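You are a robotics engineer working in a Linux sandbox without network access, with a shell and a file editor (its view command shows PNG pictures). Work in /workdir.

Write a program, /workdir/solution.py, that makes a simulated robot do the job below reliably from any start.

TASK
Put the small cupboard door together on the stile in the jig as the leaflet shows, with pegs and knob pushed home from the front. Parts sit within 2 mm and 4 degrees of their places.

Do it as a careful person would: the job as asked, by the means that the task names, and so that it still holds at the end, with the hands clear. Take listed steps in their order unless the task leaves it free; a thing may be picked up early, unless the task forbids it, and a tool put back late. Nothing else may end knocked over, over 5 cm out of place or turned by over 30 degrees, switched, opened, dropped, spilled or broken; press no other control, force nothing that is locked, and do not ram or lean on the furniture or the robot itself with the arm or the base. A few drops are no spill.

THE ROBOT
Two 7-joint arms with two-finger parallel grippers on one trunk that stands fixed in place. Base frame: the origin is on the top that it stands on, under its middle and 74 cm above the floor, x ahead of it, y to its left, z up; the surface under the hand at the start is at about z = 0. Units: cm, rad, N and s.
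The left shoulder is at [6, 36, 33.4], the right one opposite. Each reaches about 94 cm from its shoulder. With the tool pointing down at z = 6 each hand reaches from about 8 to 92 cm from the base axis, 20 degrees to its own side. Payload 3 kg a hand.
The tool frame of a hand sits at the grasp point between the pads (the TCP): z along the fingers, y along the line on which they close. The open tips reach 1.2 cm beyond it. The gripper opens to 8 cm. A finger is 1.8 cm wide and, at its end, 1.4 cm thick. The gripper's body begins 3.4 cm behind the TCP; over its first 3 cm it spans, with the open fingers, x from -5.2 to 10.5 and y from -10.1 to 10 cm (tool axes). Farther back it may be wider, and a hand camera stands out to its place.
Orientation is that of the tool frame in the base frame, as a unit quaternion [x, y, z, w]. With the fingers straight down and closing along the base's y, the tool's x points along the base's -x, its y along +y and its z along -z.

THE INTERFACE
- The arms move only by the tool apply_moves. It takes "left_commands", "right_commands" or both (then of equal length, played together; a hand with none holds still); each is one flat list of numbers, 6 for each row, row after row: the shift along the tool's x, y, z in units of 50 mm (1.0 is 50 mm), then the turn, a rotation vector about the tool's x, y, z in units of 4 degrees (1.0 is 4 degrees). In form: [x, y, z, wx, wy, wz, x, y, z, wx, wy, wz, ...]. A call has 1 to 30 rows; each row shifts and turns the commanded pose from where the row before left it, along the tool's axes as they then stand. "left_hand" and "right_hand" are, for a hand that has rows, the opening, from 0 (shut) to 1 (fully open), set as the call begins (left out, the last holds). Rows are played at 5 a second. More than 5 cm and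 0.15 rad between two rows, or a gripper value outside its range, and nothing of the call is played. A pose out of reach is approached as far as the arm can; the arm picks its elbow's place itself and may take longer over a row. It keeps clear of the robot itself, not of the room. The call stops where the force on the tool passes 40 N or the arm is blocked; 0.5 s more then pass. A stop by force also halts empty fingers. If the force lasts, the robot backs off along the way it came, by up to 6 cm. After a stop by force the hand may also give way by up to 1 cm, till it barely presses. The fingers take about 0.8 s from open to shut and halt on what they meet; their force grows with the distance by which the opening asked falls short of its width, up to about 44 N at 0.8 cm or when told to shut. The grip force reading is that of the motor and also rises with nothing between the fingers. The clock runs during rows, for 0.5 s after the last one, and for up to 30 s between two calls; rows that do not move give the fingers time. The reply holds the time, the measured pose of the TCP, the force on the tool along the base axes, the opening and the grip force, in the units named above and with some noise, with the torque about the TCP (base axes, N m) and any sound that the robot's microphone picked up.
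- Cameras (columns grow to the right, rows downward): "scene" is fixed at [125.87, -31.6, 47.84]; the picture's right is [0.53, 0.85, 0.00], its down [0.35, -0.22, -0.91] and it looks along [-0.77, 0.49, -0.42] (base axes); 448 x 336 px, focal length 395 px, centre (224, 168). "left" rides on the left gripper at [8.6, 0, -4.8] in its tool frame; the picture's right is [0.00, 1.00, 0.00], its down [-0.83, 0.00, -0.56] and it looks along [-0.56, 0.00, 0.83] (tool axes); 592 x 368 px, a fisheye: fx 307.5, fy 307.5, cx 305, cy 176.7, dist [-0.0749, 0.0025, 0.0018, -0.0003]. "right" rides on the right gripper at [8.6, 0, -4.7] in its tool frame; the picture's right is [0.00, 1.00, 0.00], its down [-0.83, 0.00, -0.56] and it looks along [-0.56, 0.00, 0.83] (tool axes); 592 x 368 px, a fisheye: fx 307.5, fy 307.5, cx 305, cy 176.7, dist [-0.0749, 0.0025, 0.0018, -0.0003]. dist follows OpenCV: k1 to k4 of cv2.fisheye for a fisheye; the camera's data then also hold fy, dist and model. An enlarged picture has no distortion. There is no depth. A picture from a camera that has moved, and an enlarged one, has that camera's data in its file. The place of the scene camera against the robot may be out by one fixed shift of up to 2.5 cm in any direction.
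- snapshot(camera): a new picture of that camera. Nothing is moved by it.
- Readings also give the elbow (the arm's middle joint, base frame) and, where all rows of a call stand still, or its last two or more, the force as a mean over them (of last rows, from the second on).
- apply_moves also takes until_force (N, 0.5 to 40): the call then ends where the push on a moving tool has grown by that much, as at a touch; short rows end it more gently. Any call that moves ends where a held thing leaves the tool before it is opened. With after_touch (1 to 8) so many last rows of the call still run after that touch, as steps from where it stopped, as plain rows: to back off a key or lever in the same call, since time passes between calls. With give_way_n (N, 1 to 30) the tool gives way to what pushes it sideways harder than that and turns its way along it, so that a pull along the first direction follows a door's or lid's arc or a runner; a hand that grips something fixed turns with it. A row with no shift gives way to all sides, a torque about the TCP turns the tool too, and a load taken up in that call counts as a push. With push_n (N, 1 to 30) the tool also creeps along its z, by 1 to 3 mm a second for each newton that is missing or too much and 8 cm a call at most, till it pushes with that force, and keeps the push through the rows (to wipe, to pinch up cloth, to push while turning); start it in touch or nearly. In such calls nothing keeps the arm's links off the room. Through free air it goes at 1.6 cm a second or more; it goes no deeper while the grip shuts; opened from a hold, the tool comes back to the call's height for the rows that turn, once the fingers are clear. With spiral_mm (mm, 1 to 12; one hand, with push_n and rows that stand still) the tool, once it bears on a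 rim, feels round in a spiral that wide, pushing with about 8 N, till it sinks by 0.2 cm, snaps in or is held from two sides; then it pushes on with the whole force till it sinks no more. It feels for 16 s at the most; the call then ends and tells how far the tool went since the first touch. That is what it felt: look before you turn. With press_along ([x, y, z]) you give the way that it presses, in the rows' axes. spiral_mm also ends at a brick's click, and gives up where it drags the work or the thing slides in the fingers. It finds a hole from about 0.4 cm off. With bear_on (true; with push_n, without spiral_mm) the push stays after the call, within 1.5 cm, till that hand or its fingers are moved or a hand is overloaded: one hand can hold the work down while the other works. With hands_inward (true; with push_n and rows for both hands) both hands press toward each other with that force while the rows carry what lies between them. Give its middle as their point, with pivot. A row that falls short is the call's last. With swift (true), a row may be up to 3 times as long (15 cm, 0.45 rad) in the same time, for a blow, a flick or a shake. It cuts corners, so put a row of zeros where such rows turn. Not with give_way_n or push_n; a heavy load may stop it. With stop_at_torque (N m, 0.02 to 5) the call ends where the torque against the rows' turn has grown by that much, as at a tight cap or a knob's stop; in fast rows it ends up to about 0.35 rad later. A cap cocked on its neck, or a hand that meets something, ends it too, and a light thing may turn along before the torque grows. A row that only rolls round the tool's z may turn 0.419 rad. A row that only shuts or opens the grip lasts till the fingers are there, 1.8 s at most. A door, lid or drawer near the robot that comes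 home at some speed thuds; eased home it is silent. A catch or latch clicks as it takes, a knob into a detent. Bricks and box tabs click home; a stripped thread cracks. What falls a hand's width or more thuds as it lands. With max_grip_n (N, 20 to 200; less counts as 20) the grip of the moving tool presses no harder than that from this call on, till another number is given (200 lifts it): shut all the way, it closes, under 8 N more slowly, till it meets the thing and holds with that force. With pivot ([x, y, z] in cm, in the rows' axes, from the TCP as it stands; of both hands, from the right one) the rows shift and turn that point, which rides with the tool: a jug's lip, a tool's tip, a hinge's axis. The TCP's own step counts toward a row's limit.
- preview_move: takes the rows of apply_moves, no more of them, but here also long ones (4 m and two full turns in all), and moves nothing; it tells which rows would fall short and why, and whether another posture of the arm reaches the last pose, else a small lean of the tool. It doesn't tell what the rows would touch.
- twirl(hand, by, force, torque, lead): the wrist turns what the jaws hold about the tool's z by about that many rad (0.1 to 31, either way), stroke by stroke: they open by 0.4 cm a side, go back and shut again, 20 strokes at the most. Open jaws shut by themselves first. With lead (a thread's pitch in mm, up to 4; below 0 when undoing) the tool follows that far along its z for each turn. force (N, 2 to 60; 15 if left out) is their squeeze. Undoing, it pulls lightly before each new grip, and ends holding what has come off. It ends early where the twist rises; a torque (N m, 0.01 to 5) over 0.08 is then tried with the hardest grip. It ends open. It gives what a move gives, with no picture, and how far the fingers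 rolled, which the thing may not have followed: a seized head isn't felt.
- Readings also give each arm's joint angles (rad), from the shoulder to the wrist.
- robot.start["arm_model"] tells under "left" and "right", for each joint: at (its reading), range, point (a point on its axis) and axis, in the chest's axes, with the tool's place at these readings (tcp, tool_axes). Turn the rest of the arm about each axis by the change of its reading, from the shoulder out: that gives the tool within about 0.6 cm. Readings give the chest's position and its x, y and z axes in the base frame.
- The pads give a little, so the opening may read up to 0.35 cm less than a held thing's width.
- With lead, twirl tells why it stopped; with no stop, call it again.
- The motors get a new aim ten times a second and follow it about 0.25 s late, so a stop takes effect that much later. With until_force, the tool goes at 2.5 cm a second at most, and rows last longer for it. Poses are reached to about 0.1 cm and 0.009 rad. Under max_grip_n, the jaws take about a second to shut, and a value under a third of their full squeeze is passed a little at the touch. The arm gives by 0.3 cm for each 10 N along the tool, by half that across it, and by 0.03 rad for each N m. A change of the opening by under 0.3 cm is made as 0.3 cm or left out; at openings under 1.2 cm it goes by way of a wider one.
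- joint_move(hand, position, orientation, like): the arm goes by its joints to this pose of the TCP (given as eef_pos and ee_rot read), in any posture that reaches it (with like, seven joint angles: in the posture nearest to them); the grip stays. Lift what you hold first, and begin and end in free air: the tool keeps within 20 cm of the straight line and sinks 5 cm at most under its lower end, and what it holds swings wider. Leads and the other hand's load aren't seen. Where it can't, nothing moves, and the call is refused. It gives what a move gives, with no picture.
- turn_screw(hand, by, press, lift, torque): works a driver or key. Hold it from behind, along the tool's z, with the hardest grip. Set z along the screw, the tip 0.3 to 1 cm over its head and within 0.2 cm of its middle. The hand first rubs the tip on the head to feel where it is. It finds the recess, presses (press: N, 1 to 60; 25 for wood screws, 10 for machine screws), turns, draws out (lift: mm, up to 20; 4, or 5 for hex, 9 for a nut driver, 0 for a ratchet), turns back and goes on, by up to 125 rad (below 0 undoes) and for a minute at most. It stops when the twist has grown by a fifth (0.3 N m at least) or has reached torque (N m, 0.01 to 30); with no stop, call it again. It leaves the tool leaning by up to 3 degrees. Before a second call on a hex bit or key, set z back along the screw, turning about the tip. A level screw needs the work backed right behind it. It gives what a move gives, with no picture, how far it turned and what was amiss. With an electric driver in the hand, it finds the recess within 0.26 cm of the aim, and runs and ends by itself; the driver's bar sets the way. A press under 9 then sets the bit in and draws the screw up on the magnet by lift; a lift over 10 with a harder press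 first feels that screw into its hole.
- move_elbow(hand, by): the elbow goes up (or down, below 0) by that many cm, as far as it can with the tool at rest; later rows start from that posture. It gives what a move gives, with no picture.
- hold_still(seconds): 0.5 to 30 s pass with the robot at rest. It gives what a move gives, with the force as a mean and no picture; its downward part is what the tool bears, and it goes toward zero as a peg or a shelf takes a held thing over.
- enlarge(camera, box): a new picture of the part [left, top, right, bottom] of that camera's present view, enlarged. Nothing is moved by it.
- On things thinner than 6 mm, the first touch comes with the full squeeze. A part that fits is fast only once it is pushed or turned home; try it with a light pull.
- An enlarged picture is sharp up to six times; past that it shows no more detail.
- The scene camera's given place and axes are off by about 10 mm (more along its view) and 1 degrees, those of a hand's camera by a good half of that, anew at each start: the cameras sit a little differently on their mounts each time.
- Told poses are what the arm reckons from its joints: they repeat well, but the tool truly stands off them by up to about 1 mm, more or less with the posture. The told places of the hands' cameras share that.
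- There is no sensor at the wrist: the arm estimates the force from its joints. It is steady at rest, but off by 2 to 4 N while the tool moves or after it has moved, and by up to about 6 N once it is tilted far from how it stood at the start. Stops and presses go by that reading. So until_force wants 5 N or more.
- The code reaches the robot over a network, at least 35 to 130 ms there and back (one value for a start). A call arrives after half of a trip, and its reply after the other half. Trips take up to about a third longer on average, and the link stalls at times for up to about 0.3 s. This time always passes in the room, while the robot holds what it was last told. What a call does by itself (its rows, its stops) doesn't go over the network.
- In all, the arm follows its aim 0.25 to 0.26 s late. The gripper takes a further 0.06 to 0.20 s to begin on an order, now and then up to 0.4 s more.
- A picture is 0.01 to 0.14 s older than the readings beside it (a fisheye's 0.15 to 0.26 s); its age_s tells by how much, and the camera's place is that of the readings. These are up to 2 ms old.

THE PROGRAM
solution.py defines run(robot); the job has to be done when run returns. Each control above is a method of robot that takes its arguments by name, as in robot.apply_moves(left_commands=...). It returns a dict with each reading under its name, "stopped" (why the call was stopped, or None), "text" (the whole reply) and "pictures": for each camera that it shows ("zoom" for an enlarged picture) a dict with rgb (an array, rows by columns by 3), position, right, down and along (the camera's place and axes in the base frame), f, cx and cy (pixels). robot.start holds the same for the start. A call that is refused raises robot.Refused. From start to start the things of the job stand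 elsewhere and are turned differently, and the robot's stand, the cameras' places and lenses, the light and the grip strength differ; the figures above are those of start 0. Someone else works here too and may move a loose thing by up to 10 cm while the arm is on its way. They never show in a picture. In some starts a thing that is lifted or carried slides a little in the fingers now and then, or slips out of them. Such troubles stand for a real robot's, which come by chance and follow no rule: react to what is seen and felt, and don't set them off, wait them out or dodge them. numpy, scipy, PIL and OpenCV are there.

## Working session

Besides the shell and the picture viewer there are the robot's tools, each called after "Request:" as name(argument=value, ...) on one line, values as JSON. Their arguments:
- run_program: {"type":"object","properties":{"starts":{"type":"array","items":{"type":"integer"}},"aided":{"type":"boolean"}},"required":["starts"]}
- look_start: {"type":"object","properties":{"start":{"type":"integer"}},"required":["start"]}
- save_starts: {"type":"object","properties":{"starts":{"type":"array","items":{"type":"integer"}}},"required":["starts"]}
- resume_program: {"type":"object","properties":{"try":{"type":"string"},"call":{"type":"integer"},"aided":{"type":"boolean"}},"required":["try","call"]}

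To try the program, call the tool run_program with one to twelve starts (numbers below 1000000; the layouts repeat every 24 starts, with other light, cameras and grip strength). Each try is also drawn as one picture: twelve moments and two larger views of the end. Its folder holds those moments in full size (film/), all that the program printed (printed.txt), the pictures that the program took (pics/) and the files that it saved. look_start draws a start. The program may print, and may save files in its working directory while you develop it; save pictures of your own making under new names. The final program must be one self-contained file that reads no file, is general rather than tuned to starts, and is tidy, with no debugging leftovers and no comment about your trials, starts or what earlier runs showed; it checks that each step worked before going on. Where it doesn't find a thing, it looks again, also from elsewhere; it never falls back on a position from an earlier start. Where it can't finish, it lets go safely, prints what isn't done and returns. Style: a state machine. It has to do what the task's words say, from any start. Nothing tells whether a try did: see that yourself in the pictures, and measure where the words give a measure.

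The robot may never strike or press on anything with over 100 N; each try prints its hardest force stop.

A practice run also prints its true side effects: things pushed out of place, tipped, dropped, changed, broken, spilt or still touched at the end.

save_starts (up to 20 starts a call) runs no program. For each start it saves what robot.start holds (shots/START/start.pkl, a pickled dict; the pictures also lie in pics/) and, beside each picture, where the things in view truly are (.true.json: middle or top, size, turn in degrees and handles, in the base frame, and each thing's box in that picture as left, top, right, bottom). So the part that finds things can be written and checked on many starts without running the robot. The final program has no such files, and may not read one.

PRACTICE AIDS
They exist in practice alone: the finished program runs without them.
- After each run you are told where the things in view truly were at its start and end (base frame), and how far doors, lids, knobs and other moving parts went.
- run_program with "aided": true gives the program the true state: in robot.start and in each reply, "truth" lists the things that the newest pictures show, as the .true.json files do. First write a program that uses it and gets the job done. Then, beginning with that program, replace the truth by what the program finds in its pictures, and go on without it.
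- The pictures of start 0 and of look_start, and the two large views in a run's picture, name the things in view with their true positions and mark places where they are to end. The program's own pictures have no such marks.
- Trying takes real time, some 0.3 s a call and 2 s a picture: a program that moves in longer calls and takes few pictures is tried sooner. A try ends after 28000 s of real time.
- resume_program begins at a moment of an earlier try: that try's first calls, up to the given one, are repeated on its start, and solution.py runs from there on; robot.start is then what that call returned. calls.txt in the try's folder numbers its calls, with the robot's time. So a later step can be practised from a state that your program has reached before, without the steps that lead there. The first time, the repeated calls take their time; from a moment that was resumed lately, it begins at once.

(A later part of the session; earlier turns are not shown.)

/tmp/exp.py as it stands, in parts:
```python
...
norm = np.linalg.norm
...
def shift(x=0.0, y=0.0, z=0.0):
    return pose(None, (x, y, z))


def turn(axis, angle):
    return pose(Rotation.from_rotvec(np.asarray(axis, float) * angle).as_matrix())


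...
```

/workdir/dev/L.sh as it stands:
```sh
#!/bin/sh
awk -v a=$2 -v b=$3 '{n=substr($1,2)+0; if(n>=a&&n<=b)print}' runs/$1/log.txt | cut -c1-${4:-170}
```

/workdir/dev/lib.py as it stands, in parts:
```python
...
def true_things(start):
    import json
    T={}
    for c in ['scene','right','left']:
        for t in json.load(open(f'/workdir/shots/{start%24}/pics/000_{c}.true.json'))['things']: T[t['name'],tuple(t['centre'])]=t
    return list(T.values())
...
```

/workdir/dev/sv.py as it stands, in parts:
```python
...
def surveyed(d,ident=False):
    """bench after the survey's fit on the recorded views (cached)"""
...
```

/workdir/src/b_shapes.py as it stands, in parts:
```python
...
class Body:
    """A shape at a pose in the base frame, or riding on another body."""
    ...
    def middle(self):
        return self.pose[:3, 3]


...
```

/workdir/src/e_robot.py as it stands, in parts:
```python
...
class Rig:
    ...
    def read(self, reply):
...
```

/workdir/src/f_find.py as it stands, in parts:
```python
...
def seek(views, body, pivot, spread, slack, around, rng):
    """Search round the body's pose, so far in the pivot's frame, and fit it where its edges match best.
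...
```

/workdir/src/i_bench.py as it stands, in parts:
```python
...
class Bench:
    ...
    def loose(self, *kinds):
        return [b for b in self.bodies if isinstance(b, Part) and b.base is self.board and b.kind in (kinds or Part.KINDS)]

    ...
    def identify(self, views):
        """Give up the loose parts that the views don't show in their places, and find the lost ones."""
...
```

View /workdir/runs/021_start4/film.png

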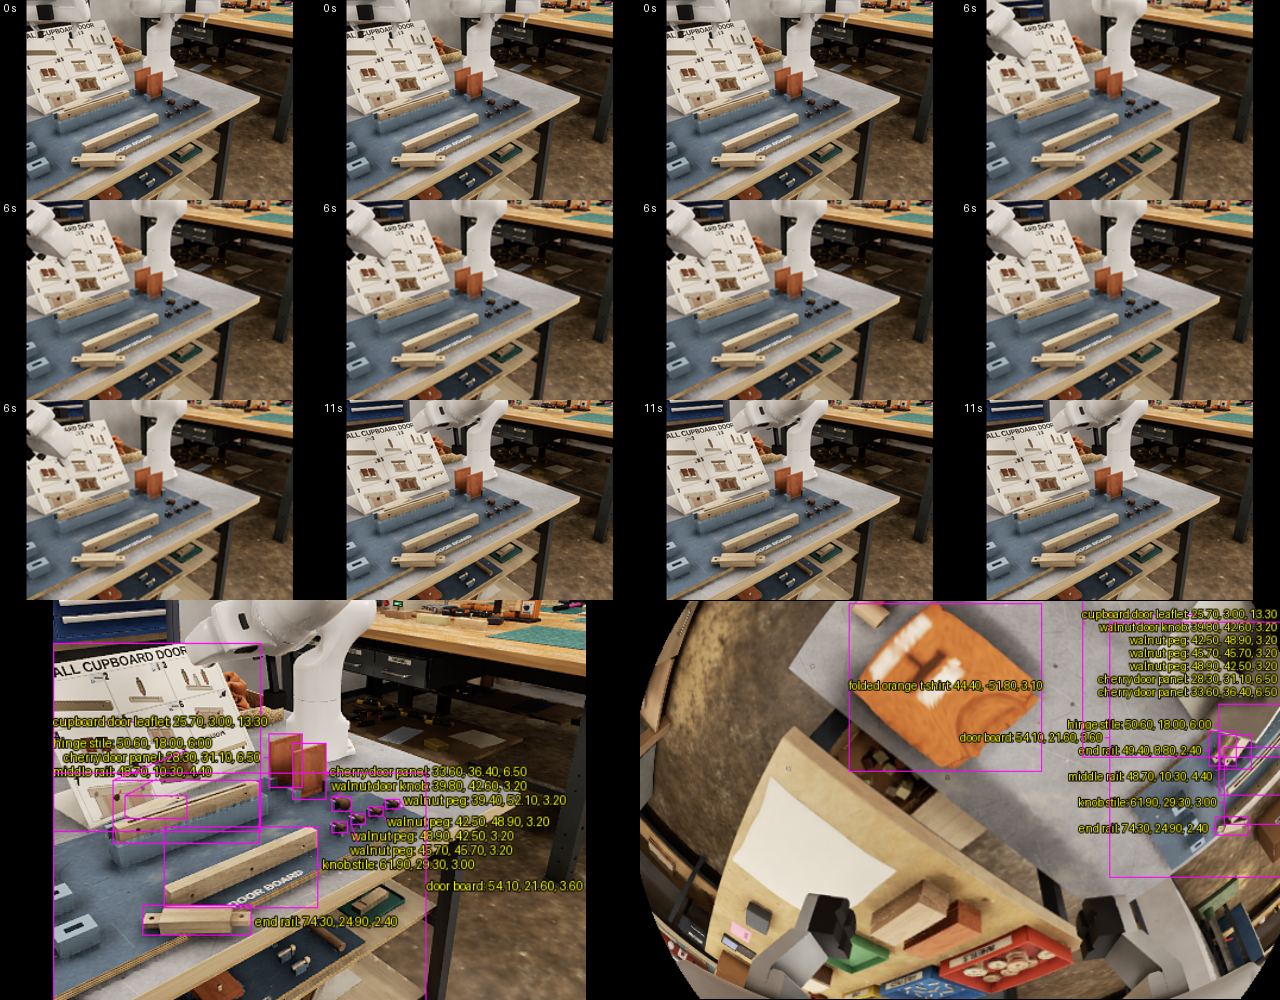

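```bash
cd /workdir; cp dev/solution_019.py solution.py; grep -h "track" runs/019_*/log.txt | cut -c1-100 | head -40; echo; grep -H "entered" runs/019_*/log.txt | sed 's/runs.019_//; s/.log.txt//' | awk '{printf "%s %s %s %s %s | ", $1,$2,$4,$5,$6} NR%4==0{print ""}'
```

```text
[427 t684] track 0.83 [-0.017  0.072  0.002]
[396 t590] track 0.91 [0.    0.129 0.004]
[461 t779] track low 0.5066666666666667
[482 t824] track low 0.51
[502 t864] track low 0.51
[522 t906] track low 0.5133333333333333
[534 t920] track 0.55 [ 0.142  0.106 -0.01 ]
[563 t964] track low 0.5233333333333333
[585 t1008] track low 0.5333333333333333
[637 t1106] track 0.56 [-0.185 -0.004  0.   ]
[666 t1146] track low 0.5366666666666666
[685 t1189] track low 0.53
[704 t1232] track low 0.5466666666666666
[724 t1275] track low 0.5166666666666667
[736 t1289] track 0.58 [ 0.245  0.007 -0.   ]
[381 t553] track 0.83 [-0.011  0.157  0.005]
[436 t635] track 0.83 [0.002 0.1   0.003]
[398 t635] track 0.88 [-0.015  0.105  0.003]

start1:[81 t135] 0.01 0.08 0.007 | start1:[121 t196] 0.02 0.03 0.01 | start1:[162 t254] 0.03 0.04 0.01 | start1:[204 t317] -0.07 0.84 0.025 | 
start1:[229 t376] -0.03 0.06 0.006 | start1:[294 t497] -0.05 0.07 0.007 | start1:[333 t549] -0.02 0.01 0.013 | start1:[370 t598] -0.06 0.03 0.054 | 
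start1:[403 t651] -0.07 0.01 0.024 | start1:[459 t728] 0.16 0.06 0.025 | start1:[509 t802] -0.1 0.17 0.019 | start1:[558 t878] 0.48 0.09 0.039 | 
start10:[83 t148] 0.06 0.09 0.042 | start10:[120 t200] 0.02 0.06 0.009 | start10:[160 t252] 0.02 0.04 0.002 | start10:[219 t339] -0.01 0.06 0.01 | 
start11:[100 t178] 0.0 0.05 0.008 | start11:[137 t229] 0.04 0.08 0.017 | start11:[174 t278] 0.02 0.03 0.006 | start11:[219 t348] -0.02 0.18 0.051 | 
start11:[262 t411] -0.06 0.09 0.028 | start11:[301 t466] -0.0 0.01 0.008 | start11:[338 t515] -0.23 0.04 0.034 | start11:[372 t559] -0.17 0.08 0.148 | 
start11:[428 t632] 0.17 0.11 0.009 | start11:[477 t700] 0.38 0.14 0.101 | start11:[529 t776] 0.21 0.04 0.014 | start2:[78 t135] 0.01 0.06 0.005 | 
start2:[115 t185] 0.01 0.03 0.005 | start2:[153 t232] 0.02 0.02 0.007 | start3:[128 t202] 0.04 0.04 0.007 | start3:[167 t257] -0.05 0.04 0.008 | 
start3:[205 t312] 0.08 0.04 0.004 | start3:[247 t377] -0.08 0.19 0.016 | start3:[309 t477] -0.04 0.16 0.042 | start3:[418 t632] -0.02 0.02 0.006 | 
start3:[455 t683] -0.01 0.06 0.055 | start3:[494 t738] 0.23 0.34 0.201 | start4:[329 t570] 0.06 0.08 0.008 | start4:[367 t625] 0.05 0.08 0.011 | 
start4:[580 t997] 2.2 0.16 0.054 | start5:[100 t169] 0.05 0.09 0.007 | start5:[140 t227] 0.03 0.06 0.011 | start5:[173 t272] 0.04 0.06 0.011 | 
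start5:[211 t324] -0.03 0.05 0.011 | start5:[254 t389] 0.03 0.11 0.008 | start5:[309 t464] -0.02 0.04 0.008 | start5:[345 t512] -0.09 0.09 0.012 | 
start5:[379 t562] -0.24 0.06 0.175 | start5:[416 t611] 0.27 0.01 0.029 | start5:[465 t681] 0.01 0.14 0.085 | start5:[514 t745] 0.29 0.63 0.203 | 
start5:[534 t772] 0.31 0.06 0.02 | start6:[105 t175] 0.06 0.01 0.003 | start6:[145 t230] 0.01 0.01 0.013 | start6:[182 t276] 0.03 0.02 0.001 | 
start6:[224 t334] -0.02 0.1 0.005 | start6:[267 t396] -0.03 0.09 0.009 | start6:[305 t446] -0.01 0.0 0.006 | start6:[342 t496] 0.0 0.05 0.02 | 
start6:[376 t546] 0.09 0.05 0.014 | start6:[414 t595] 0.05 0.12 0.045 | start6:[463 t663] -0.26 0.39 0.221 | start6:[484 t689] -0.0 0.09 0.004 | 
start6:[533 t754] 0.49 0.04 0.04 | start7:[97 t182] 0.02 0.03 0.01 | start7:[137 t245] 0.08 0.04 0.011 | start7:[177 t300] 0.06 0.04 0.009 | 
start7:[219 t362] -0.06 0.05 0.018 | start7:[261 t428] -0.02 0.2 0.063 | start7:[381 t610] 0.03 0.03 0.001 | start7:[418 t661] -0.03 0.05 0.154 | 
start7:[452 t714] 0.81 0.4 0.316 | start8:[124 t208] -0.02 0.19 0.013 | start8:[167 t265] 0.07 0.03 0.009 | start8:[208 t324] 0.02 0.04 0.008 | 
start8:[248 t379] -0.06 0.07 0.019 | start8:[288 t437] -0.05 0.04 0.015 | start8:[328 t494] 0.03 0.03 0.011 | start8:[365 t545] -0.1 0.11 0.02 | 
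start8:[431 t629] 0.13 0.11 0.142 | start8:[468 t680] 0.31 0.09 0.058 | start8:[519 t754] 0.02 0.2 0.012 | start8:[568 t821] 0.65 0.04 0.019 | 
start9:[111 t193] 0.01 0.04 0.006 | start9:[149 t248] 0.0 0.05 0.007 | start9:[183 t293] -0.03 0.03 0.015 | start9:[242 t401] -0.02 0.02 0.011 | 
start9:[285 t470] -0.05 0.04 0.009 | start9:[323 t521] 0.03 0.03 0.004 | start9:[360 t572] -0.04 0.1 0.042 | start9:[393 t628] 0.1 0.01 0.008 | 
start9:[431 t680] 0.18 0.11 0.169 | start9:[482 t756] -0.12 0.18 0.073 | start9:[531 t823] 0.12 0.04 0.006 | 
```

```bash
cd /workdir; grep -h -A14 "===== \(peg\|knob \(left\|right\)\)" runs/019_start[15]/log.txt | grep "=====\|pushed\|entered\|measure\|pinched\|out " | cut -c1-150 | head -70
```

```text
[344 t564] ===== peg left 1.9 True x [ 0.001 -0.768 -0.641] z [ 0.001  0.641 -0.768] at [-10.028   2.244   6.516]
[361 t590] measure peg 0.8 door 0.93 hand [ 0.072 -0.07   0.001 -0.031 -0.011 -0.016] 0
[365 t594] measure peg 0.75 door 0.91 hand [ 0.054 -0.09  -0.004 -0.034 -0.003 -0.021] 3
[367 t598] pushed 10 left -0.02 [-0.834 -4.819  1.372] [ 0.01  -0.     0.005]
[370 t598] measure peg 0.7 door 0.94 hand [-0.118 -0.044  0.035 -0.045  0.051 -0.017] 0
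[370 t598] entered -0.06 0.03 0.054
[371 t601] pushed 20 left -0.07 [ -3.053 -10.626   0.197] [-0.009 -0.     0.094]
[382 t616] ===== peg left 2.2 True x [ 0.001 -0.768 -0.641] z [ 0.001  0.641 -0.768] at [9.972 2.248 6.535]
[396 t638] measure peg 0.83 door 0.91 hand [-0.766 -0.059  0.227 -0.003  0.117 -0.01 ] 0
[399 t647] measure peg 0.84 door 0.89 hand [-0.753 -0.065  0.208 -0.01   0.123 -0.018] 2
[401 t651] pushed 10 left -0.231 [ 0.091 -2.492  2.583] [ 0.012 -0.     0.013]
[403 t651] measure peg 0.87 door 0.87 hand [-0.805 -0.082  0.234 -0.034  0.148 -0.015] 0
[403 t651] entered -0.07 0.01 0.024
[404 t654] pushed 20 left -0.286 [  1.586 -11.424   3.18 ] [0.022 0.    0.12 ]
[433 t690] ===== peg left 1.9 True x [-0.166 -0.768 -0.619] z [-0.198  0.641 -0.742] at [-9.99   2.276 18.11 ]
[450 t719] measure peg 0.84 door 0.86 hand [ 0.222 -0.038  0.279  0.007  0.105  0.002] 0
[454 t723] measure peg 0.87 door 0.86 hand [ 0.264 -0.025  0.263 -0.001  0.1   -0.004] 3
[456 t728] pushed 7 left 0.112 [-2.969 -0.433  1.299] [ 0.038  0.    -0.012]
[459 t728] measure peg 0.8 door 0.89 hand [ 0.253 -0.035  0.281 -0.022  0.074  0.   ] 0
[459 t728] entered 0.16 0.06 0.025
[482 t761] ===== peg right 1.4 True x [ 0.    -1.     0.003] z [ 0.001 -0.003 -1.   ] at [ 9.96   2.843 18.693]
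[500 t790] measure peg 0.7 door 0.84 hand [-0.063  0.054 -0.066 -0.002  0.019  0.008] 0
[504 t795] measure peg 0.73 door 0.87 hand [ 0.128  0.01  -0.262 -0.035  0.013  0.005] 0
[506 t802] pushed 7 left 0.142 [ 1.545 -3.406  1.787] [-0.035  0.     0.022]
[509 t802] measure peg 0.97 door 0.84 hand [-0.169  0.011  0.043 -0.035 -0.007  0.005] 0
[531 t836] ===== knob right 0.9 True x [ 0.    -1.     0.003] z [ 0.001 -0.003 -1.   ] at [-0.04   2.34  18.685]
[549 t863] measure knob 0.7 door 0.85 hand [ 0.026  0.042 -0.115  0.018  0.043  0.011] 0
[553 t870] measure knob 0.63 door 0.87 hand [ 0.054  0.028 -0.113  0.017  0.019 -0.011] 0
[555 t878] pushed 7 left 0.193 [ 1.46  -5.172  2.694] [-0.004  0.    -0.007]
[558 t878] measure knob 0.61 door 0.75 hand [-0.048  0.051 -0.013 -0.002 -0.005  0.012] 0
[319 t478] ===== peg left 1.9 True x [ 0.001 -0.768 -0.641] z [ 0.     0.641 -0.768] at [-9.999  2.239  6.523]
[336 t505] measure peg 0.92 door 0.93 hand [ 0.012  0.049 -0.047 -0.004 -0.032 -0.001] 0
[340 t508] measure peg 0.9 door 0.92 hand [-0.033  0.062 -0.027 -0.    -0.023  0.005] 3
[342 t512] pushed 10 left -0.008 [ 0.729 -4.379 -0.157] [-0.039  0.     0.001]
[345 t512] measure peg 0.87 door 0.91 hand [-0.151  0.114  0.039 -0.001 -0.023  0.005] 0
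[345 t512] entered -0.09 0.09 0.012
[346 t515] pushed 20 left -0.105 [  1.499 -10.041   1.197] [-0.079 -0.     0.03 ]
[358 t529] ===== peg left 1.9 True x [ 0.001 -0.768 -0.641] z [ 0.     0.641 -0.768] at [10.001  2.244  6.539]
[372 t549] measure peg 0.9 door 0.91 hand [ 0.07   0.078 -0.037 -0.005 -0.03  -0.004] 0
[375 t558] measure peg 0.93 door 0.93 hand [ 0.037  0.062 -0.03  -0.006 -0.015 -0.006] 2
[377 t562] pushed 10 left -0.019 [0.715 1.262 1.008] [0.007 0.    0.032]
[379 t562] measure peg 0.86 door 0.89 hand [-0.36   0.052  0.069 -0.002  0.155 -0.015] 0
[379 t562] entered -0.24 0.06 0.175
[380 t565] pushed 20 left -0.259 [  2.316 -11.049  -0.621] [-0.033  0.     0.272]
[390 t575] ===== peg left 1.8 True x [ 0.001 -0.768 -0.641] z [ 0.     0.641 -0.768] at [-10.008   2.271  18.123]
[407 t603] measure peg 0.89 door 0.88 hand [-0.051  0.03   0.013 -0.003 -0.019 -0.002] 0
[411 t607] measure peg 0.91 door 0.87 hand [-0.079  0.049  0.031  0.004 -0.013  0.008] 3
[413 t611] pushed 7 left 0.118 [-1.063  0.202  1.199] [ 0.028 -0.     0.013]
[416 t611] measure peg 0.79 door 0.91 hand [-0.006  0.046 -0.04   0.003 -0.034 -0.01 ] 0
[416 t611] entered 0.27 0.01 0.029
[439 t644] ===== peg right 1.4 True x [ 0.    -1.     0.003] z [ 0.001 -0.003 -1.   ] at [ 9.991  2.838 18.697]
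[456 t673] measure peg 0.88 door 0.93 hand [-0.151 -0.117 -0.076  0.004 -0.006 -0.019] 0
[460 t676] measure peg 0.81 door 0.92 hand [-0.142 -0.094 -0.099  0.003  0.    -0.026] 3
[462 t681] pushed 7 left 0.171 [-1.139 -1.697  1.293] [-0.004 -0.     0.03 ]
[465 t681] measure peg 0.86 door 0.94 hand [-0.272 -0.055 -0.064  0.001  0.082 -0.033] 0
[465 t681] entered 0.01 0.14 0.085
[487 t712] ===== knob right 0.9 True x [ 0.    -1.     0.003] z [ 0.001 -0.003 -1.   ] at [-0.009  2.336 18.69 ]
[505 t737] measure knob 0.7 door 0.93 hand [-0.046 -0.067 -0.107  0.003  0.029 -0.02 ] 0
[509 t740] measure knob 0.75 door 0.89 hand [-0.067 -0.068 -0.069  0.003  0.016 -0.022] 3
[511 t745] pushed 7 left 0.234 [-1.227 -3.181  1.685] [-0.033 -0.     0.078]
[514 t745] measure knob 0.51 door 0.65 hand [-0.502 -0.049  0.175 -0.013  0.252 -0.032] 0
[514 t745] entered 0.29 0.63 0.203
```

```bash
cd /workdir; python3 - <<'E'
import glob,re,numpy as np
for key,pat in (('door',r'measure \w+ [\d.]+ door ([\d.]+)'),('held',r'measure \w+ ([\d.]+) door'),('align',r'align ([\d.]+)')):
    for d in sorted(glob.glob('runs/019_*')):
        v=sorted(float(x) for x in re.findall(pat,open(d+'/log.txt').read()))
        print(key,d[9:],v[:5],np.median(v) if v else None)
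E
grep -v "^\[\|^board" dev/o0.txt | cut -c1-220|tail -n +9; grep -v "^\[\|^board" dev/o1.txt | cut -c1-220 | tail -n +6; cat src/d_vision.py
```

```text
door start0 [0.86, 0.95, 0.96, 0.96, 0.96] 0.96
door start1 [0.75, 0.82, 0.84, 0.84, 0.84] 0.87
door start10 [0.87, 0.87, 0.88, 0.88, 0.89] 0.905
door start11 [0.82, 0.84, 0.84, 0.85, 0.87] 0.9
door start2 [0.87, 0.87, 0.88, 0.89, 0.89] 0.89
door start3 [0.71, 0.8, 0.8, 0.8, 0.82] 0.875
door start4 [0.42, 0.43, 0.52, 0.53, 0.54] 0.6
door start5 [0.65, 0.83, 0.84, 0.84, 0.85] 0.9
door start6 [0.82, 0.84, 0.85, 0.86, 0.86] 0.89
door start7 [0.86, 0.86, 0.87, 0.87, 0.88] 0.92
door start8 [0.67, 0.78, 0.82, 0.82, 0.84] 0.895
door start9 [0.82, 0.85, 0.86, 0.86, 0.87] 0.905
held start0 [0.86, 0.86, 0.86, 0.86, 0.87] 0.86
held start1 [0.61, 0.63, 0.67, 0.68, 0.7] 0.805
held start10 [0.56, 0.65, 0.85, 0.86, 0.86] 0.88
held start11 [0.67, 0.67, 0.69, 0.71, 0.73] 0.91
held start2 [0.81, 0.87, 0.88, 0.88, 0.89] 0.89
held start3 [0.31, 0.32, 0.33, 0.34, 0.35] 0.815
held start4 [0.55, 0.56, 0.61, 0.61, 0.62] 0.84
held start5 [0.51, 0.62, 0.68, 0.7, 0.71] 0.9
held start6 [0.61, 0.66, 0.7, 0.71, 0.71] 0.86
held start7 [0.65, 0.67, 0.75, 0.79, 0.84] 0.92
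held start8 [0.48, 0.65, 0.72, 0.75, 0.75] 0.885
held start9 [0.66, 0.68, 0.7, 0.72, 0.76] 0.855
align start0 [0.86, 0.89, 0.9, 0.91, 0.91] 0.94
align start1 [0.74, 0.76, 0.78, 0.79, 0.79] 0.88
align start10 [0.85, 0.87, 0.88, 0.89, 0.89] 0.9
align start11 [0.76, 0.79, 0.81, 0.83, 0.84] 0.91
align start2 [0.84, 0.85, 0.86, 0.87, 0.88] 0.89
align start3 [0.76, 0.78, 0.8, 0.81, 0.82] 0.88
align start4 [0.37, 0.41, 0.41, 0.43, 0.45] 0.755
align start5 [0.61, 0.84, 0.84, 0.85, 0.85] 0.9
align start6 [0.79, 0.8, 0.81, 0.84, 0.85] 0.9
align start7 [0.84, 0.85, 0.86, 0.87, 0.87] 0.91
align start8 [0.72, 0.77, 0.78, 0.78, 0.8] 0.88
align start9 [0.77, 0.82, 0.83, 0.86, 0.86] 0.9
/018_start5 0.89/0.88/0.9 0.89/0.87/0.9 0.88/0.89/0.9 21
/019_start0 0.88/0.81/0.75 0.87/0.81/0.62 BAD[0.2 0.2] 0.88/0.8/0.76 78
019_start10 0.88/0.88/0.88 0.89/0.88/0.89 0.89/0.88/0.88 18
/019_start2 0.88/0.9/0.87 0.88/0.89/0.86 0.88/0.9/0.86 18
/019_start4 0.89/0.84/0.62 BAD[0.1 0.1] 0.89/0.85/0.62 BAD[0.1 0.1] 0.89/0.83/0.62 BAD[0.1 0.1] 67
/019_start6 0.9/0.88/0.9 0.91/0.88/0.9 0.9/0.88/0.89 17
/019_start8 0.86/0.85/0.85 0.87/0.86/0.85 0.87/0.85/0.85 17
010_start45 0.83/0.87/0.77 0.83/0.87/0.77 0.84/0.87/0.76 90
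018_start19 0.91/0.88/0.89 0.91/0.88/0.89 0.91/0.88/0.89 17
/018_start3 0.82/0.78/0.74 0.82/0.78/0.73 0.82/0.78/0.73 125
/018_start7 0.83/0.89/0.89 0.83/0.88/0.89 0.83/0.89/0.89 19
/019_start1 0.85/0.84/0.87 0.85/0.84/0.88 0.84/0.84/0.88 17
019_start11 0.87/0.81/0.9 0.88/0.81/0.9 0.87/0.8/0.9 18
/019_start3 0.81/0.77/0.76 0.82/0.77/0.75 0.82/0.77/0.76 122
/019_start5 0.89/0.87/0.9 0.89/0.88/0.9 0.89/0.89/0.88 21
/019_start7 0.84/0.89/0.89 0.83/0.89/0.89 0.84/0.9/0.89 21
/019_start9 0.88/0.88/0.88 0.88/0.87/0.88 0.88/0.88/0.88 16


# ----------------------------------------------------------------------------
# Pictures and the fitting of shapes to their edges
# ----------------------------------------------------------------------------
class Lens:
    """How a camera truly sits against its told pose, and the board's warmth in it."""

    def __init__(self):
        self.fix, self.blue = np.eye(4), -0.24


class View:
    """One picture as that of a pinhole camera."""

    def __init__(self, picture, lens, robot_boxes=None, hands=()):
        rgb = np.asarray(picture["rgb"])
        self.f, self.centre = float(picture["f"]), np.array([picture["cx"], picture["cy"]]) - 0.5
        self.valid = np.ones(rgb.shape[:2], bool)
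        if picture.get("model") == "fisheye":
            old = np.array([[self.f, 0, self.centre[0]], [0, picture["fy"], self.centre[1]], [0, 0, 1]])
            self.f, self.centre = 0.8 * self.f, np.array([400.0, 260.0])
            new = np.array([[self.f, 0, self.centre[0]], [0, self.f, self.centre[1]], [0, 0, 1]])
            maps = cv2.fisheye.initUndistortRectifyMap(old, np.array(picture["dist"], float), np.eye(3),
                                                       new, (800, 520), cv2.CV_32FC1)
            self.valid = cv2.remap(np.ones(rgb.shape[:2], np.float32), *maps, cv2.INTER_LINEAR) > 0.99
            rgb = cv2.remap(rgb, *maps, cv2.INTER_LINEAR)
        self.rgb, self.lens = rgb, lens
        self.robot_boxes = Boxes() if robot_boxes is None else robot_boxes
        axes = np.column_stack([picture["right"], picture["down"], picture["along"]])
        self.told = pose(Rotation.from_matrix(axes).as_matrix(), picture["position"])
        self.sway, self.base, self.home = np.eye(4), None, None
        self.hands = {hand: hand.place for hand in hands}
        soft = cv2.GaussianBlur(rgb.astype(np.float32), (0, 0), 0.7)
        logs = np.log(soft + 12)
        self.warmth = logs[..., 0] - logs[..., 2]
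        self.redness = logs[..., 0] - logs[..., 1]
        self.light = soft.mean(axis=2)
        self.layers = np.dstack([np.sqrt(self.light + 8) / 7, self.warmth, self.redness])

    @property
    def pose(self):
        m = self.told @ self.lens.fix @ self.sway
        return m if self.base is None else self.base.pose @ inv(self.home) @ m

    def ride(self, base, home):
        """From now on keep to the body as it was seen at its home pose."""
        self.base, self.home = base, home
        return self

    @property
    def eye(self):
        return self.pose[:3, 3]

    def project(self, points):
        """Pixels of the points, and which of them are in the picture."""
        p = carry(inv(self.pose), points)
        pixels = self.centre + self.f * p[..., :2] / np.maximum(p[..., 2:], 0.5)
        rows, columns = self.valid.shape
        inside = ((p[..., 2] > 0.5) & (pixels[..., 0] > 1) & (pixels[..., 1] > 1)
                  & (pixels[..., 0] < columns - 2) & (pixels[..., 1] < rows - 2))
        return pixels, inside & self.pick(self.valid, pixels)

    @staticmethod
    def pick(image, pixels):
        column = np.clip(pixels[..., 0] + 0.5, 0, image.shape[1] - 1).astype(int)
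        row = np.clip(pixels[..., 1] + 0.5, 0, image.shape[0] - 1).astype(int)
        return image[row, column]

    def covered(self, boxes):
        """The pixels that the boxes cover."""
        mask = np.zeros(self.valid.shape, np.uint8)
        for m, half in zip(inv(self.pose) @ boxes.poses, boxes.halves):
            p = carry(m, CORNERS * half)
            ahead, behind = p[p[:, 2] > 1], p[p[:, 2] <= 1]
            if len(ahead):
                cuts = [a + (b - a) * (a[2] - 1) / (a[2] - b[2]) for a in ahead for b in behind]
                p = np.vstack([ahead] + cuts)
                pixels = np.clip(self.centre + self.f * p[:, :2] / p[:, 2:], -3e4, 3e4)
                cv2.fillConvexPoly(mask, cv2.convexHull(pixels.round().astype(np.int32)), 1)
        return mask > 0

    def blue(self, board, around):
        """The warmth of the board's blue in this picture."""
        points = carry(board.pose, grid(np.arange(-33, 34, 1.5), np.arange(-15, 16, 1.5), [DECK + 0.05]))
        pixels, seen = self.project(points)
        seen[seen] = ~(boxes_of(around) + self.robot_boxes).hide(self.eye, points[seen])
        if seen.sum() > 30:
            self.lens.blue = float(np.percentile(self.pick(self.warmth, pixels[seen]), 45))
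        return self.lens.blue

    def outline(self, body, screens, count=400, by_colour=False):
        """Points on the body's visible edges (in its frame) and the edges' normals in the picture.

        by_colour takes only the outline against the ground, with the normals toward the warmer side.
        """
        edges = body.shape.edges
        sight = unit(carry(inv(body.pose), self.eye) - edges[:, :2].mean(axis=1))
        one, two = (sight * edges[:, 2]).sum(axis=1), (sight * edges[:, 3]).sum(axis=1)
        thin = np.minimum(np.abs(one), np.abs(two)) < 0.06
        rim = one * two < 0
        keep = np.where(body.shape.smooth, rim, (np.maximum(one, two) > 0.06) & (rim | ~thin))
        if by_colour:
            keep &= edges[:, 4].any(axis=1) & (rim | (one == two))
        edges = edges[keep]
        ends = carry(inv(self.pose) @ body.pose, edges[:, :2])
        lengths = norm(edges[:, 1] - edges[:, 0], axis=1)
        seen = norm(np.cross(ends[:, 1] - ends[:, 0], unit(ends.mean(axis=1))), axis=1)
        marks = np.concatenate([[0], np.cumsum(seen)])
        if marks[-1] < 1e-6:
            return np.zeros((0, 3)), np.zeros((0, 2))
        step = max(marks[-1] / (4 * count), 3 * norm(ends, axis=2).min() / self.f)
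        places = np.arange(step / 2, marks[-1], step)
        which = np.searchsorted(marks, places) - 1
        share = (places - marks[which]) / seen[which]
        way = edges[which, 1] - edges[which, 0]
        points = edges[which, 0] + share[:, None] * way
        world = carry(body.pose, points)
        pixels, good = self.project(world)
        ahead, _ = self.project(carry(body.pose, points + 0.02 * way / lengths[which, None]))
        good[good] = ~(screens.grown(-0.03) + self.robot_boxes).hide(self.eye, world[good])
        chosen = np.nonzero(good)[0]
        if len(chosen) > count:
            chosen = chosen[np.linspace(0, len(chosen) - 1, count).astype(int)]
        normals = unit(ahead - pixels)[:, ::-1] * [1, -1]
        if by_colour:
            aside, _ = self.project(carry(body.pose, points + 0.02 * edges[which, 4]))
            normals *= np.sign(((aside - pixels) * normals).sum(axis=1))[:, None]
        return points[chosen], normals[chosen]

    def edges_near(self, pixels, normals, reach, by_colour=False):
        """Offsets and strengths of the clearest edges that cross each normal."""
        stride = max(1.0, reach / 14)
        offsets = np.arange(-math.ceil(reach / stride) - 2, math.ceil(reach / stride) + 3) * stride
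        layers = self.layers if stride < 1.5 else cv2.GaussianBlur(self.layers, (0, 0), 0.5 * stride)
        tangents = normals[:, ::-1] * [-1, 1]
        strips = []
        for aside in (-2 * stride, 0, 2 * stride):
            grid = (pixels + aside * tangents)[:, None] + offsets[:, None] * normals[:, None]
            strip = cv2.remap(layers, grid.astype(np.float32), None, cv2.INTER_LINEAR,
                              borderMode=cv2.BORDER_REPLICATE)
            strips.append(strip[:, 2:] - strip[:, :-2])
        if by_colour:
            slope = 0.6 * np.min([strip[..., 1] for strip in strips], axis=0)
        else:
            slope = norm(sum(strips), axis=2) / 3 - 0.5 * norm(strips[0] - strips[2], axis=2)
        before, here, after = slope[:, :-2], slope[:, 1:-1], slope[:, 2:]
        peaks = np.where((here >= before) & (here > after), here, 0)
        best = np.argsort(-peaks, axis=1)[:, :4]
        before, here, after, strength = (np.take_along_axis(a, best, 1) for a in (before, here, after, peaks))
        fine = 0.5 * (after - before) / np.maximum(2 * here - before - after, 1e-6)
        return offsets[2:-2][best] + stride * np.clip(fine, -0.5, 0.5), strength


FAINT = 0.035


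def relived(views):
    """Each view in turn, with the hands put back to where they were when it was taken."""
    for view in views:
        now = {hand: hand.place for hand in view.hands}
        for hand in now:
            hand.place = view.hands[hand]
        try:
            yield view
        finally:
            for hand in now:
                hand.place = now[hand]


def fit(views, slack, around=(), rough=(), reach=(0.3, 0.15, 0.08), count=300):
    """Move bodies, lenses and views till the bodies' edges meet those in the views.

    slack maps each of them to how far it may go: six numbers in its own frame, a pair of a frame
    and such numbers, or None for a body that only goes along with its base. rough and reach list
    how far, in cm, each round looks: first for steps in colour, then for any edge.
    Returns for each body the share of its visible edge points that lie on an edge, and their number.
    """
    bodies = [thing for thing in slack if isinstance(thing, Body)]
    things = [thing for thing in slack if slack[thing] is not None]
    fields = [{Lens: "fix", View: "sway"}.get(type(thing), "place") for thing in things]
    column = {thing: 6 * k for k, thing in enumerate(things)}
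    state, origin, pivot, widths = np.zeros(6 * len(things)), {}, {}, []
    for thing, field in zip(things, fields):
        given = slack[thing]
        pivot[thing] = inv(thing.pose) @ given[0] if len(given) == 2 else np.eye(4)
        origin[thing] = thing.place if field == "place" else np.eye(4)
        widths.append(np.maximum(given[1] if len(given) == 2 else given, 1e-5))
        if field != "place":
            state[column[thing]:column[thing] + 6] = untwist(getattr(thing, field))
    stiffness = 1 / np.concatenate(widths + [np.zeros(0)]) ** 2

    def sightings(view, span, by_colour):
        """For each body, points on its edges, their normals, and the edges in the view that may be theirs."""
        screens = boxes_of(bodies + [b for b in around if b not in slack])
        for body in bodies:
            points, normals = view.outline(body, screens, count, by_colour)
            if len(points) >= 4:
                world = carry(body.pose, points)
                pixels, _ = view.project(world)
                width = max(3.0, span * view.f / np.median(norm(world - view.eye, axis=1)))
                offsets, strength = view.edges_near(pixels, normals, width, by_colour)
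                yield body, points, normals, (pixels * normals).sum(axis=1)[:, None] + offsets, strength, width

    tally = {}
    for span, by_colour in [(r, True) for r in rough] + [(r, False) for r in reach]:
        groups = {view: list(sightings(view, span, by_colour)) for view in relived(views)}
        for share in (0.7, 0.5, 0.3, 0.2) if things else (0.2,):
            square, pull = np.diag(stiffness), -stiffness * state
            tally = {body: np.zeros(2) for body in bodies}
            for view, (body, points, normals, aims, strength, width) in ((v, g) for v in relived(views) for g in groups[v]):
                p = carry(inv(view.pose) @ body.pose, points)
                pixels = view.centre + view.f * p[:, :2] / p[:, 2:]
                misses = aims - (pixels * normals).sum(axis=1)[:, None]
                scale = max(0.9, share * width)
                belief = np.clip(strength / 0.12, 0, 1) * (strength > FAINT) / (1 + (misses / scale) ** 2) ** 2
                miss = np.take_along_axis(misses, belief.argmax(axis=1)[:, None], 1)[:, 0]
                weight = belief.max(axis=1) / max(1.0, 0.5 * scale) ** 2 * min(1.0, 120 / len(points))
                near = max(1.3, 0.03 * view.f / np.median(p[:, 2]))
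                tally[body] += ((np.abs(misses) < near) & (strength > FAINT)).any(axis=1).sum(), len(points)
                grad = np.column_stack([normals, -(normals * p[:, :2]).sum(axis=1) / p[:, 2]]) * view.f / p[:, 2:]
                blocks = [(column[c], -np.hstack([grad, np.cross(p, grad)])) for c in (view.lens, view) if c in column]
                for mover, sign in [(b, 1) for b in body.lineage()] + [(view.base, -1)]:
                    if mover in column:
                        into = inv(mover.pose @ pivot[mover]) @ view.pose
                        turned = grad @ into[:3, :3].T
                        blocks.append((column[mover], sign * np.hstack([turned, np.cross(carry(into, p), turned)])))
                for i, a in blocks:
                    pull[i:i + 6] += a.T @ (weight * miss)
                    for j, b in blocks:
                        square[i:i + 6, j:j + 6] += a.T @ (weight[:, None] * b)
            state += np.linalg.solve(square, pull)
            for thing, field in zip(things, fields):
                step = twist(state[column[thing]:column[thing] + 6])
                setattr(thing, field, origin[thing] @ pivot[thing] @ step @ inv(pivot[thing]))
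    return {body: (float(hits / max(total, 1)), int(total)) for body, (hits, total) in tally.items()}


def overall(shares):
    """The share of all edge points of a fit that lie on an edge."""
    return sum(share * count for share, count in shares) / max(1, sum(count for _, count in shares))
```

```bash
cd /workdir; cat dev/t31.py; dev/L.sh 019_start4 0 300 | grep -v "align\|aim?" | cut -c1-170
```

```text
import sys; A=sys.argv[1:]
exec(open('/workdir/dev/sv.py').read())
L=[]
def log(*a):
    if str(a[0]).startswith('find'): L.append(a[2])
D=sorted(glob.glob('/workdir/runs/01[089]*'))[int(A[0])::2]
for d in D:
    s=int(d.split('start')[1]); T=[t['centre'] for t in true_things(s) if 'rail' in t['name']]; out=[]; t0=time.process_time()
    for rep in range(3):
        job,vs=surveyed(d); b=job.bench; b.rng=np.random.default_rng(rep); L.clear(); b.identify(vs)
        e=[min(norm(r.middle-t) for t in T) for r in b.loose('rail')]
        out.append('/'.join(map(str,L))+('' if len(e)==3 and max(e)<.5 else f' BAD{np.round(e,1)}'))
    print(d[-11:],*out,round(time.process_time()-t0),flush=True)
[0 t0] --- SURVEY
[30 t56] [-0.314 -0.098 -0.411  0.003 -0.    -0.009] [ 0.094 -0.428 -0.858 -0.007  0.004 -0.005] [-0.508  2.131 -0.678  0.016  0.007 -0.002] 0.05 0.03 0.03 0.07 0.01 0.04
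[30 t56] board board:0.86/2000 hinge:0.94/1954 stile:0.96/1745 panel:0.77/320 panel:0.76/235
[30 t56] found rail [-11.899 -16.704   2.403   0.812  -1.689  -1.691]
[30 t56] found rail [-4.075 11.785  4.451  1.325 -1.019 -1.016]
[31 t56] --- SEARCH
[84 t165] [-0.33  -0.122 -0.457  0.002  0.    -0.008] [ 0.064 -0.413 -0.863 -0.007  0.003 -0.006] [-0.438  2.052 -0.713  0.015  0.006 -0.001] 0.03 0.04 0.03 0.02 0.02 0.0
[84 t165] board board:0.88/2000 hinge:0.94/1777 stile:0.96/1775 panel:0.85/279 panel:0.83/222
[84 t165] !!! trouble in SEARCH a rail is not to be found
[84 t165] --- RECOVER
[86 t179] --- SEARCH
[141 t271] [-0.334 -0.141 -0.462  0.002  0.    -0.009] [ 0.068 -0.426 -0.861 -0.008  0.003 -0.005] [-0.39   2.053 -0.73   0.015  0.006 -0.002] 0.03 0.04 0.02 0.03 0.02 0.
[141 t271] board board:0.88/2000 hinge:0.94/1795 stile:0.95/1780 panel:0.85/278 panel:0.83/222
[141 t271] found rail [-5.819 13.04   1.84   2.124  0.171 -2.136]
[142 t271] --- SORT
[145 t283] seek rail 0.86 [ 0.028 -0.096 -0.047 -0.008 -0.007 -0.01 ]
[145 t283] groove -1 0.76 0.72 19
[148 t288] seek rail 0.94 [-0.043  0.161  0.095 -0.002  0.011  0.016]
[148 t288] groove 1 0.09 0.5 20
[153 t298] seek rail 0.88 [-0.117 -0.081  0.072  0.001 -0.011 -0.001]
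[153 t298] groove -1 0.93 0.77 20
[158 t307] seek rail 0.94 [-0.015  0.06  -0.088 -0.018 -0.     0.014]
[158 t307] groove 1 1.26 0.62 18
[158 t307] lead 0.0
[158 t307] ===== lay rail left 0.7 True x [-0. -1.  0.] z [ 0. -0. -1.] at [-19.5  12.    3.1]
[163 t320] seek rail 0.79 0.8 0.8 0.8 [-0.062  0.101 -0.006 -0.006  0.007  0.003]
[166 t326] shut 3.15 3.2 [-0.5  0.1  0.9]
[167 t328] --- LAY_DOWN
[171 t331] seek rail 0.84 [-0.041 -0.06  -0.003 -0.007 -0.     0.006]
[171 t331] measure rail 0.86 door 0.95 hand [-0.038 -0.063 -0.007 -0.01  -0.     0.005] 0
[177 t338] seek rail 0.93 [ 0.041  0.013  0.014 -0.006 -0.002  0.004]
[178 t338] --- SORT
[178 t338] lead 0.0
[178 t338] ===== lay rail left 0.5 True x [-0. -1.  0.] z [ 0. -0. -1.] at [-19.5  12.    3.1]
[183 t348] seek rail 0.91 [-0.005  0.001  0.003  0.     0.     0.   ]
[186 t353] shut 3.15 3.2 [-0.6 -0.8  1.5]
[187 t355] --- LAY_DOWN
[191 t357] seek rail 0.84 [-0.018 -0.02   0.061 -0.004  0.001  0.003]
[191 t357] measure rail 0.84 door 0.95 hand [-0.015 -0.023  0.058 -0.002  0.     0.003] 0
[197 t365] seek rail 0.9 [ 0.035 -0.015  0.065 -0.001 -0.002 -0.   ]
[198 t365] --- SORT
[198 t365] lead 0.0
[198 t365] ===== lay rail left 0.5 True x [-0. -1.  0.] z [ 0. -0. -1.] at [-19.5  12.    3.1]
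[203 t375] seek rail 0.9 [-0.003 -0.005 -0.003 -0.001 -0.     0.001]
[206 t380] shut 3.15 3.2 [-0.4 -0.3  1. ]
[207 t382] --- LAY_DOWN
[211 t384] seek rail 0.83 [-0.029 -0.034  0.024 -0.002 -0.    -0.001]
[211 t384] measure rail 0.85 door 0.95 hand [-0.025 -0.037  0.021 -0.001 -0.001 -0.001] 0
[217 t391] seek rail 0.91 [ 0.027 -0.036  0.08  -0.002 -0.002 -0.001]
[218 t391] --- SORT
[218 t391] lead 0.0
[218 t391] ===== lay rail right 1.6 True x [-0.707 -0.707 -0.   ] z [ 0. -0. -1.] at [-28.813  14.687   3.1  ]
[225 t407] seek rail 0.8 0.8 0.79 0.79 [ 0.018  0.028  0.01  -0.005  0.002  0.002]
[228 t413] shut 3.13 3.2 [-2.2  0.5 -0.6]
[229 t415] --- LAY_DOWN
[234 t420] seek rail 0.79 0.93 [-0.141 -0.073  0.048 -0.005 -0.002  0.003]
[234 t420] measure rail 0.93 door 0.97 hand [-0.14  -0.074  0.048 -0.005 -0.001  0.003] 0
[240 t427] seek rail 0.87 [-0.035 -0.033  0.037 -0.     0.008 -0.004]
[241 t427] --- SORT
[244 t433] seek rail 0.49 0.49 0.51 0.31 [ 0.88   1.073  0.183 -0.01   0.047  0.002]
[244 t433] --- SEARCH
[269 t473] found rail [-5.686 12.424  2.465  1.137  1.327  1.337]
[270 t473] --- SORT
[273 t481] seek rail 0.93 [-0.023  0.018 -0.051  0.004 -0.004  0.003]
[273 t481] groove -1 0.71 0.51 20
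[278 t489] seek rail 0.85 [ 0.002  0.153  0.013  0.022 -0.006  0.007]
[278 t489] groove 1 0.03 0.74 20
[278 t489] lead 2.0
[279 t489] ===== lay rail left 4.6 False x [0.966 0.259 0.   ] z [ 0.049 -0.184 -0.982] at [-16.5    -4.      3.523]
[286 t508] seek rail 0.89 [-0.033 -0.156  0.047 -0.024  0.005 -0.01 ]
[289 t514] shut 3.26 3.2 [-1.2  1.2  0.4]
[290 t516] --- LAY_DOWN
[295 t520] seek rail 0.84 [ 0.051  0.072  0.031 -0.019  0.009 -0.001]
[295 t520] measure rail 0.87 door 0.94 hand [ 0.041  0.082  0.057 -0.016  0.007 -0.002] 0
```

```bash
cd /workdir; export OMP_NUM_THREADS=1; cat dev/sv.py | head -30; cat > dev/t35.py <<'E'
exec(open('/workdir/dev/sv.py').read())
for d in ('/workdir/runs/019_start4','/workdir/runs/010_start28'):
    job,vs=surveyed(d); b=job.bench; b.identify(vs); T=[t['centre'] for t in true_things(4) if 'rail' in t['name']]
    top=max(b.loose('rail'),key=lambda r:r.middle[2])
    for rep in range(3):
        t0=time.time()
        body=Body('rail',RAIL,shift(*top.middle[:2],DECK+1)@turn(X,math.pi/2))
        s=seek(vs,body,shift(*body.middle),[4,4,0.01,0.001,0.001,1.6],LOOSE,b.bodies,b.rng)
        print(s,body.middle,min(norm(body.middle-t) for t in T),time.time()-t0, fit(vs,{body:LOOSE},b.bodies,reach=(0.15,),count=60)[body])
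E
python3 dev/t35.py
```

```text
exec(open('/workdir/dev/lib.py').read())
def surveyed(d,ident=False):
    """bench after the survey's fit on the recorded views (cached)"""
    it=records(d); st=next(it)[2]
    class R: start=st; Refused=KeyError
    job=Job(R); rig=job.rig; b=job.bench; arms={"left": rig.left, "right": rig.right, "scene": None}; vs=[]; ns=0
    v0=[rig.view_of(p, arms[n]) for n,p in st['pictures'].items()]
    for n,kw,r in it:
        if isinstance(r,str): continue
        rig.read(r)
        if n=='enlarge':
            vs.append(rig.view_of(r['pictures']['zoom'],arms[kw['camera']])); ns+=kw['camera']=='scene'
            if ns==2: break
    b.tour=lambda *a:vs; c=d+'/sv.pkl'
    if glob.glob(c):
        B,H,L,fx,sw,pl=pickle.load(open(c,'rb')); b.home=b.board.pose=B; b.hinge.place=b.hinge_home=H; b.leaflet.pose=L; b.bodies.append(b.leaflet); b.found=True; b.views=vs
        rig.left.lens.fix,rig.right.lens.fix,rig.scene_lens.fix=fx
        for v,s in zip(vs,sw): v.sway=s
        for p,m in zip(b.loose(),pl): p.place=m
    else:
        b.home=b.board.pose=find_board(v0,b.rng)[0]; old=b.identify; b.identify=lambda v:None; b.survey(); b.identify=old
        pickle.dump((b.home,b.hinge.place,b.leaflet.pose,[l.fix for l in(rig.left.lens,rig.right.lens,rig.scene_lens)],[v.sway for v in vs],[p.place for p in b.loose()]),open(c,'wb'))
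    return job,vs
find rail 0.89
found rail [-11.898 -16.704   2.405   0.812  -1.689  -1.692]
find rail 0.85
found rail [-4.077 11.789  4.449  1.318 -1.023 -1.009]
find weak rail 0.62
seek rail [0.16, 0.27, 0.32, 0.33] [ 4.861  0.646 -0.152 -0.025  0.017 -0.022]
0.32882882882882886 [53.453 10.863  2.248] 4.550449762491931 1.2794995307922363 (0.30933333333333335, 375)
seek rail [0.16, 0.28, 0.3, 0.29] [ 4.842  0.724 -0.144 -0.022  0.014 -0.017]
0.30344827586206896 [53.434 10.942  2.256] 4.569276610325125 1.278479814529419 (0.328, 375)
seek rail [0.16, 0.27, 0.33, 0.3] [ 4.953  0.731 -0.102 -0.02   0.017 -0.053]
0.3297180043383948 [53.544 10.949  2.298] 4.669469709420652 1.2710671424865723 (0.345088161209068, 397)
find rail 0.81
found rail [-4.094 11.797  4.47   1.094  1.391  1.413]
find rail 0.83
found rail [-11.882 -16.7     2.415   1.442   0.716   0.675]
find weak rail 0.62
seek rail [0.16, 0.28, 0.24, 0.31] [ 4.384  2.811  0.033  0.005 -0.015 -0.04 ]
0.3131115459882583 [53.029 13.122  2.433] 5.529633741592492 1.4156951904296875 (0.3147751605995717, 467)
seek rail [0.16, 0.3, 0.27, 0.26] [ 2.07   3.095 -0.197 -0.001  0.025  0.291]
0.29545454545454547 [50.716 13.407  2.203] 4.306158551099021 1.4111948013305664 (0.2803738317757009, 214)
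seek rail [0.16, 0.29, 0.33, 0.33] [ 4.531  3.126 -0.077 -0.022 -0.004 -0.058]
0.3299798792756539 [53.176 13.437  2.323] 5.847437722894045 1.4102122783660889 (0.33185840707964603, 452)
```

```bash
cd /workdir; dev/L.sh 019_start3 318 400 | grep -v "align" | cut -c1-190 | head -50; grep -n "stop" runs/019_*/log.txt | grep -v "start4" | cut -c1-170
```

```text
[319 t492] out panel -0.043 0.9 0.44 0.42 0.28 0.26 0.17 0.23 0.45
[320 t492] ===== knob stile left 0.4 True x [1.    0.    0.001] z [ 0.001 -0.005 -1.   ] at [-0.021  5.071 18.623]
[326 t501] seek stile 0.89 [ 0.094 -0.01   0.031  0.     0.    -0.001]
[329 t507]    [apply_moves stopped] stopped in row 1 (left hand): the force on the tool passed its limit at 40 N (the rea
[329 t507] shut 1.98 2.0 [ 0.3 -0.4  1.6]
[336 t520] helper 2.9 [-13.478  23.185   9.909]
[339 t520] seek stile 0.23 0.3 0.29 0.28 [-0.662  0.064  0.43   0.001 -0.    -0.003]
[339 t520] measure stile 0.32 door 0.85 hand [-0.633  0.067  0.436  0.002 -0.001 -0.004] 0
[339 t520] !!! trouble in INSERT the stile does not show in the hand
[339 t520] --- RECOVER
[348 t538] helper 2.8 [-13.535  23.189   9.962]
[351 t538] seek stile 0.26 0.3 0.3 0.28 [-0.006  0.067 -0.107 -0.009 -0.21   0.008]
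[351 t538] measure stile 0.31 door 0.83 hand [-0.722  0.134  0.206 -0.008 -0.21   0.003] 0
[351 t538] !!! trouble in INSERT the stile does not show in the hand
[351 t538] --- RECOVER
[360 t557] helper 2.9 [-13.41   23.193   9.946]
[363 t557] seek stile 0.24 0.31 0.26 0.33 [ 0.51  -0.083  1.227 -0.024 -0.015 -0.002]
[363 t557] measure stile 0.34 door 0.83 hand [-0.252  0.072  1.421 -0.031 -0.225  0.   ] 0
[363 t557] !!! trouble in INSERT the stile does not show in the hand
[363 t557] --- RECOVER
[372 t575] helper 2.8 [-20.207  20.093   2.632]
[375 t575] seek stile 0.23 0.34 0.25 0.25 [-0.223 -0.035  0.515 -0.002 -0.249 -0.001]
[375 t575] measure stile 0.33 door 0.8 hand [-0.862  0.045  1.808 -0.03  -0.474 -0.005] 0
[375 t575] !!! trouble in INSERT the stile does not show in the hand
[375 t575] --- RECOVER
[379 t586] --- LAY_DOWN
[384 t589] seek stile 0.36 0.37 0.2 0.12 [ 0.026  0.057  0.28  -0.013  0.001 -0.005]
[384 t589] measure stile 0.35 door 0.88 hand [-0.912  0.131  2.044 -0.043 -0.473 -0.007] 0
[390 t597] seek stile 0.97 [ 0.18   0.127  0.014  0.008 -0.01  -0.005]
[391 t597] ===== knob stile left 0.2 True x [1.    0.    0.001] z [ 0.001 -0.005 -1.   ] at [-0.021  5.071 18.623]
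[396 t602] seek stile 0.9 [ 0.018 -0.022  0.014 -0.001 -0.     0.001]
[399 t608] shut 1.98 2.0 [ 0.3 -1.   0.3]
runs/019_start10/log.txt:75:[183 t286]    [apply_moves stopped] stopped in row 5 (right hand): the held thing left the tool; the commanded pose is no
runs/019_start3/log.txt:151:[329 t507]    [apply_moves stopped] stopped in row 1 (left hand): the force on the tool passed its limit at 40 N (the rea
```

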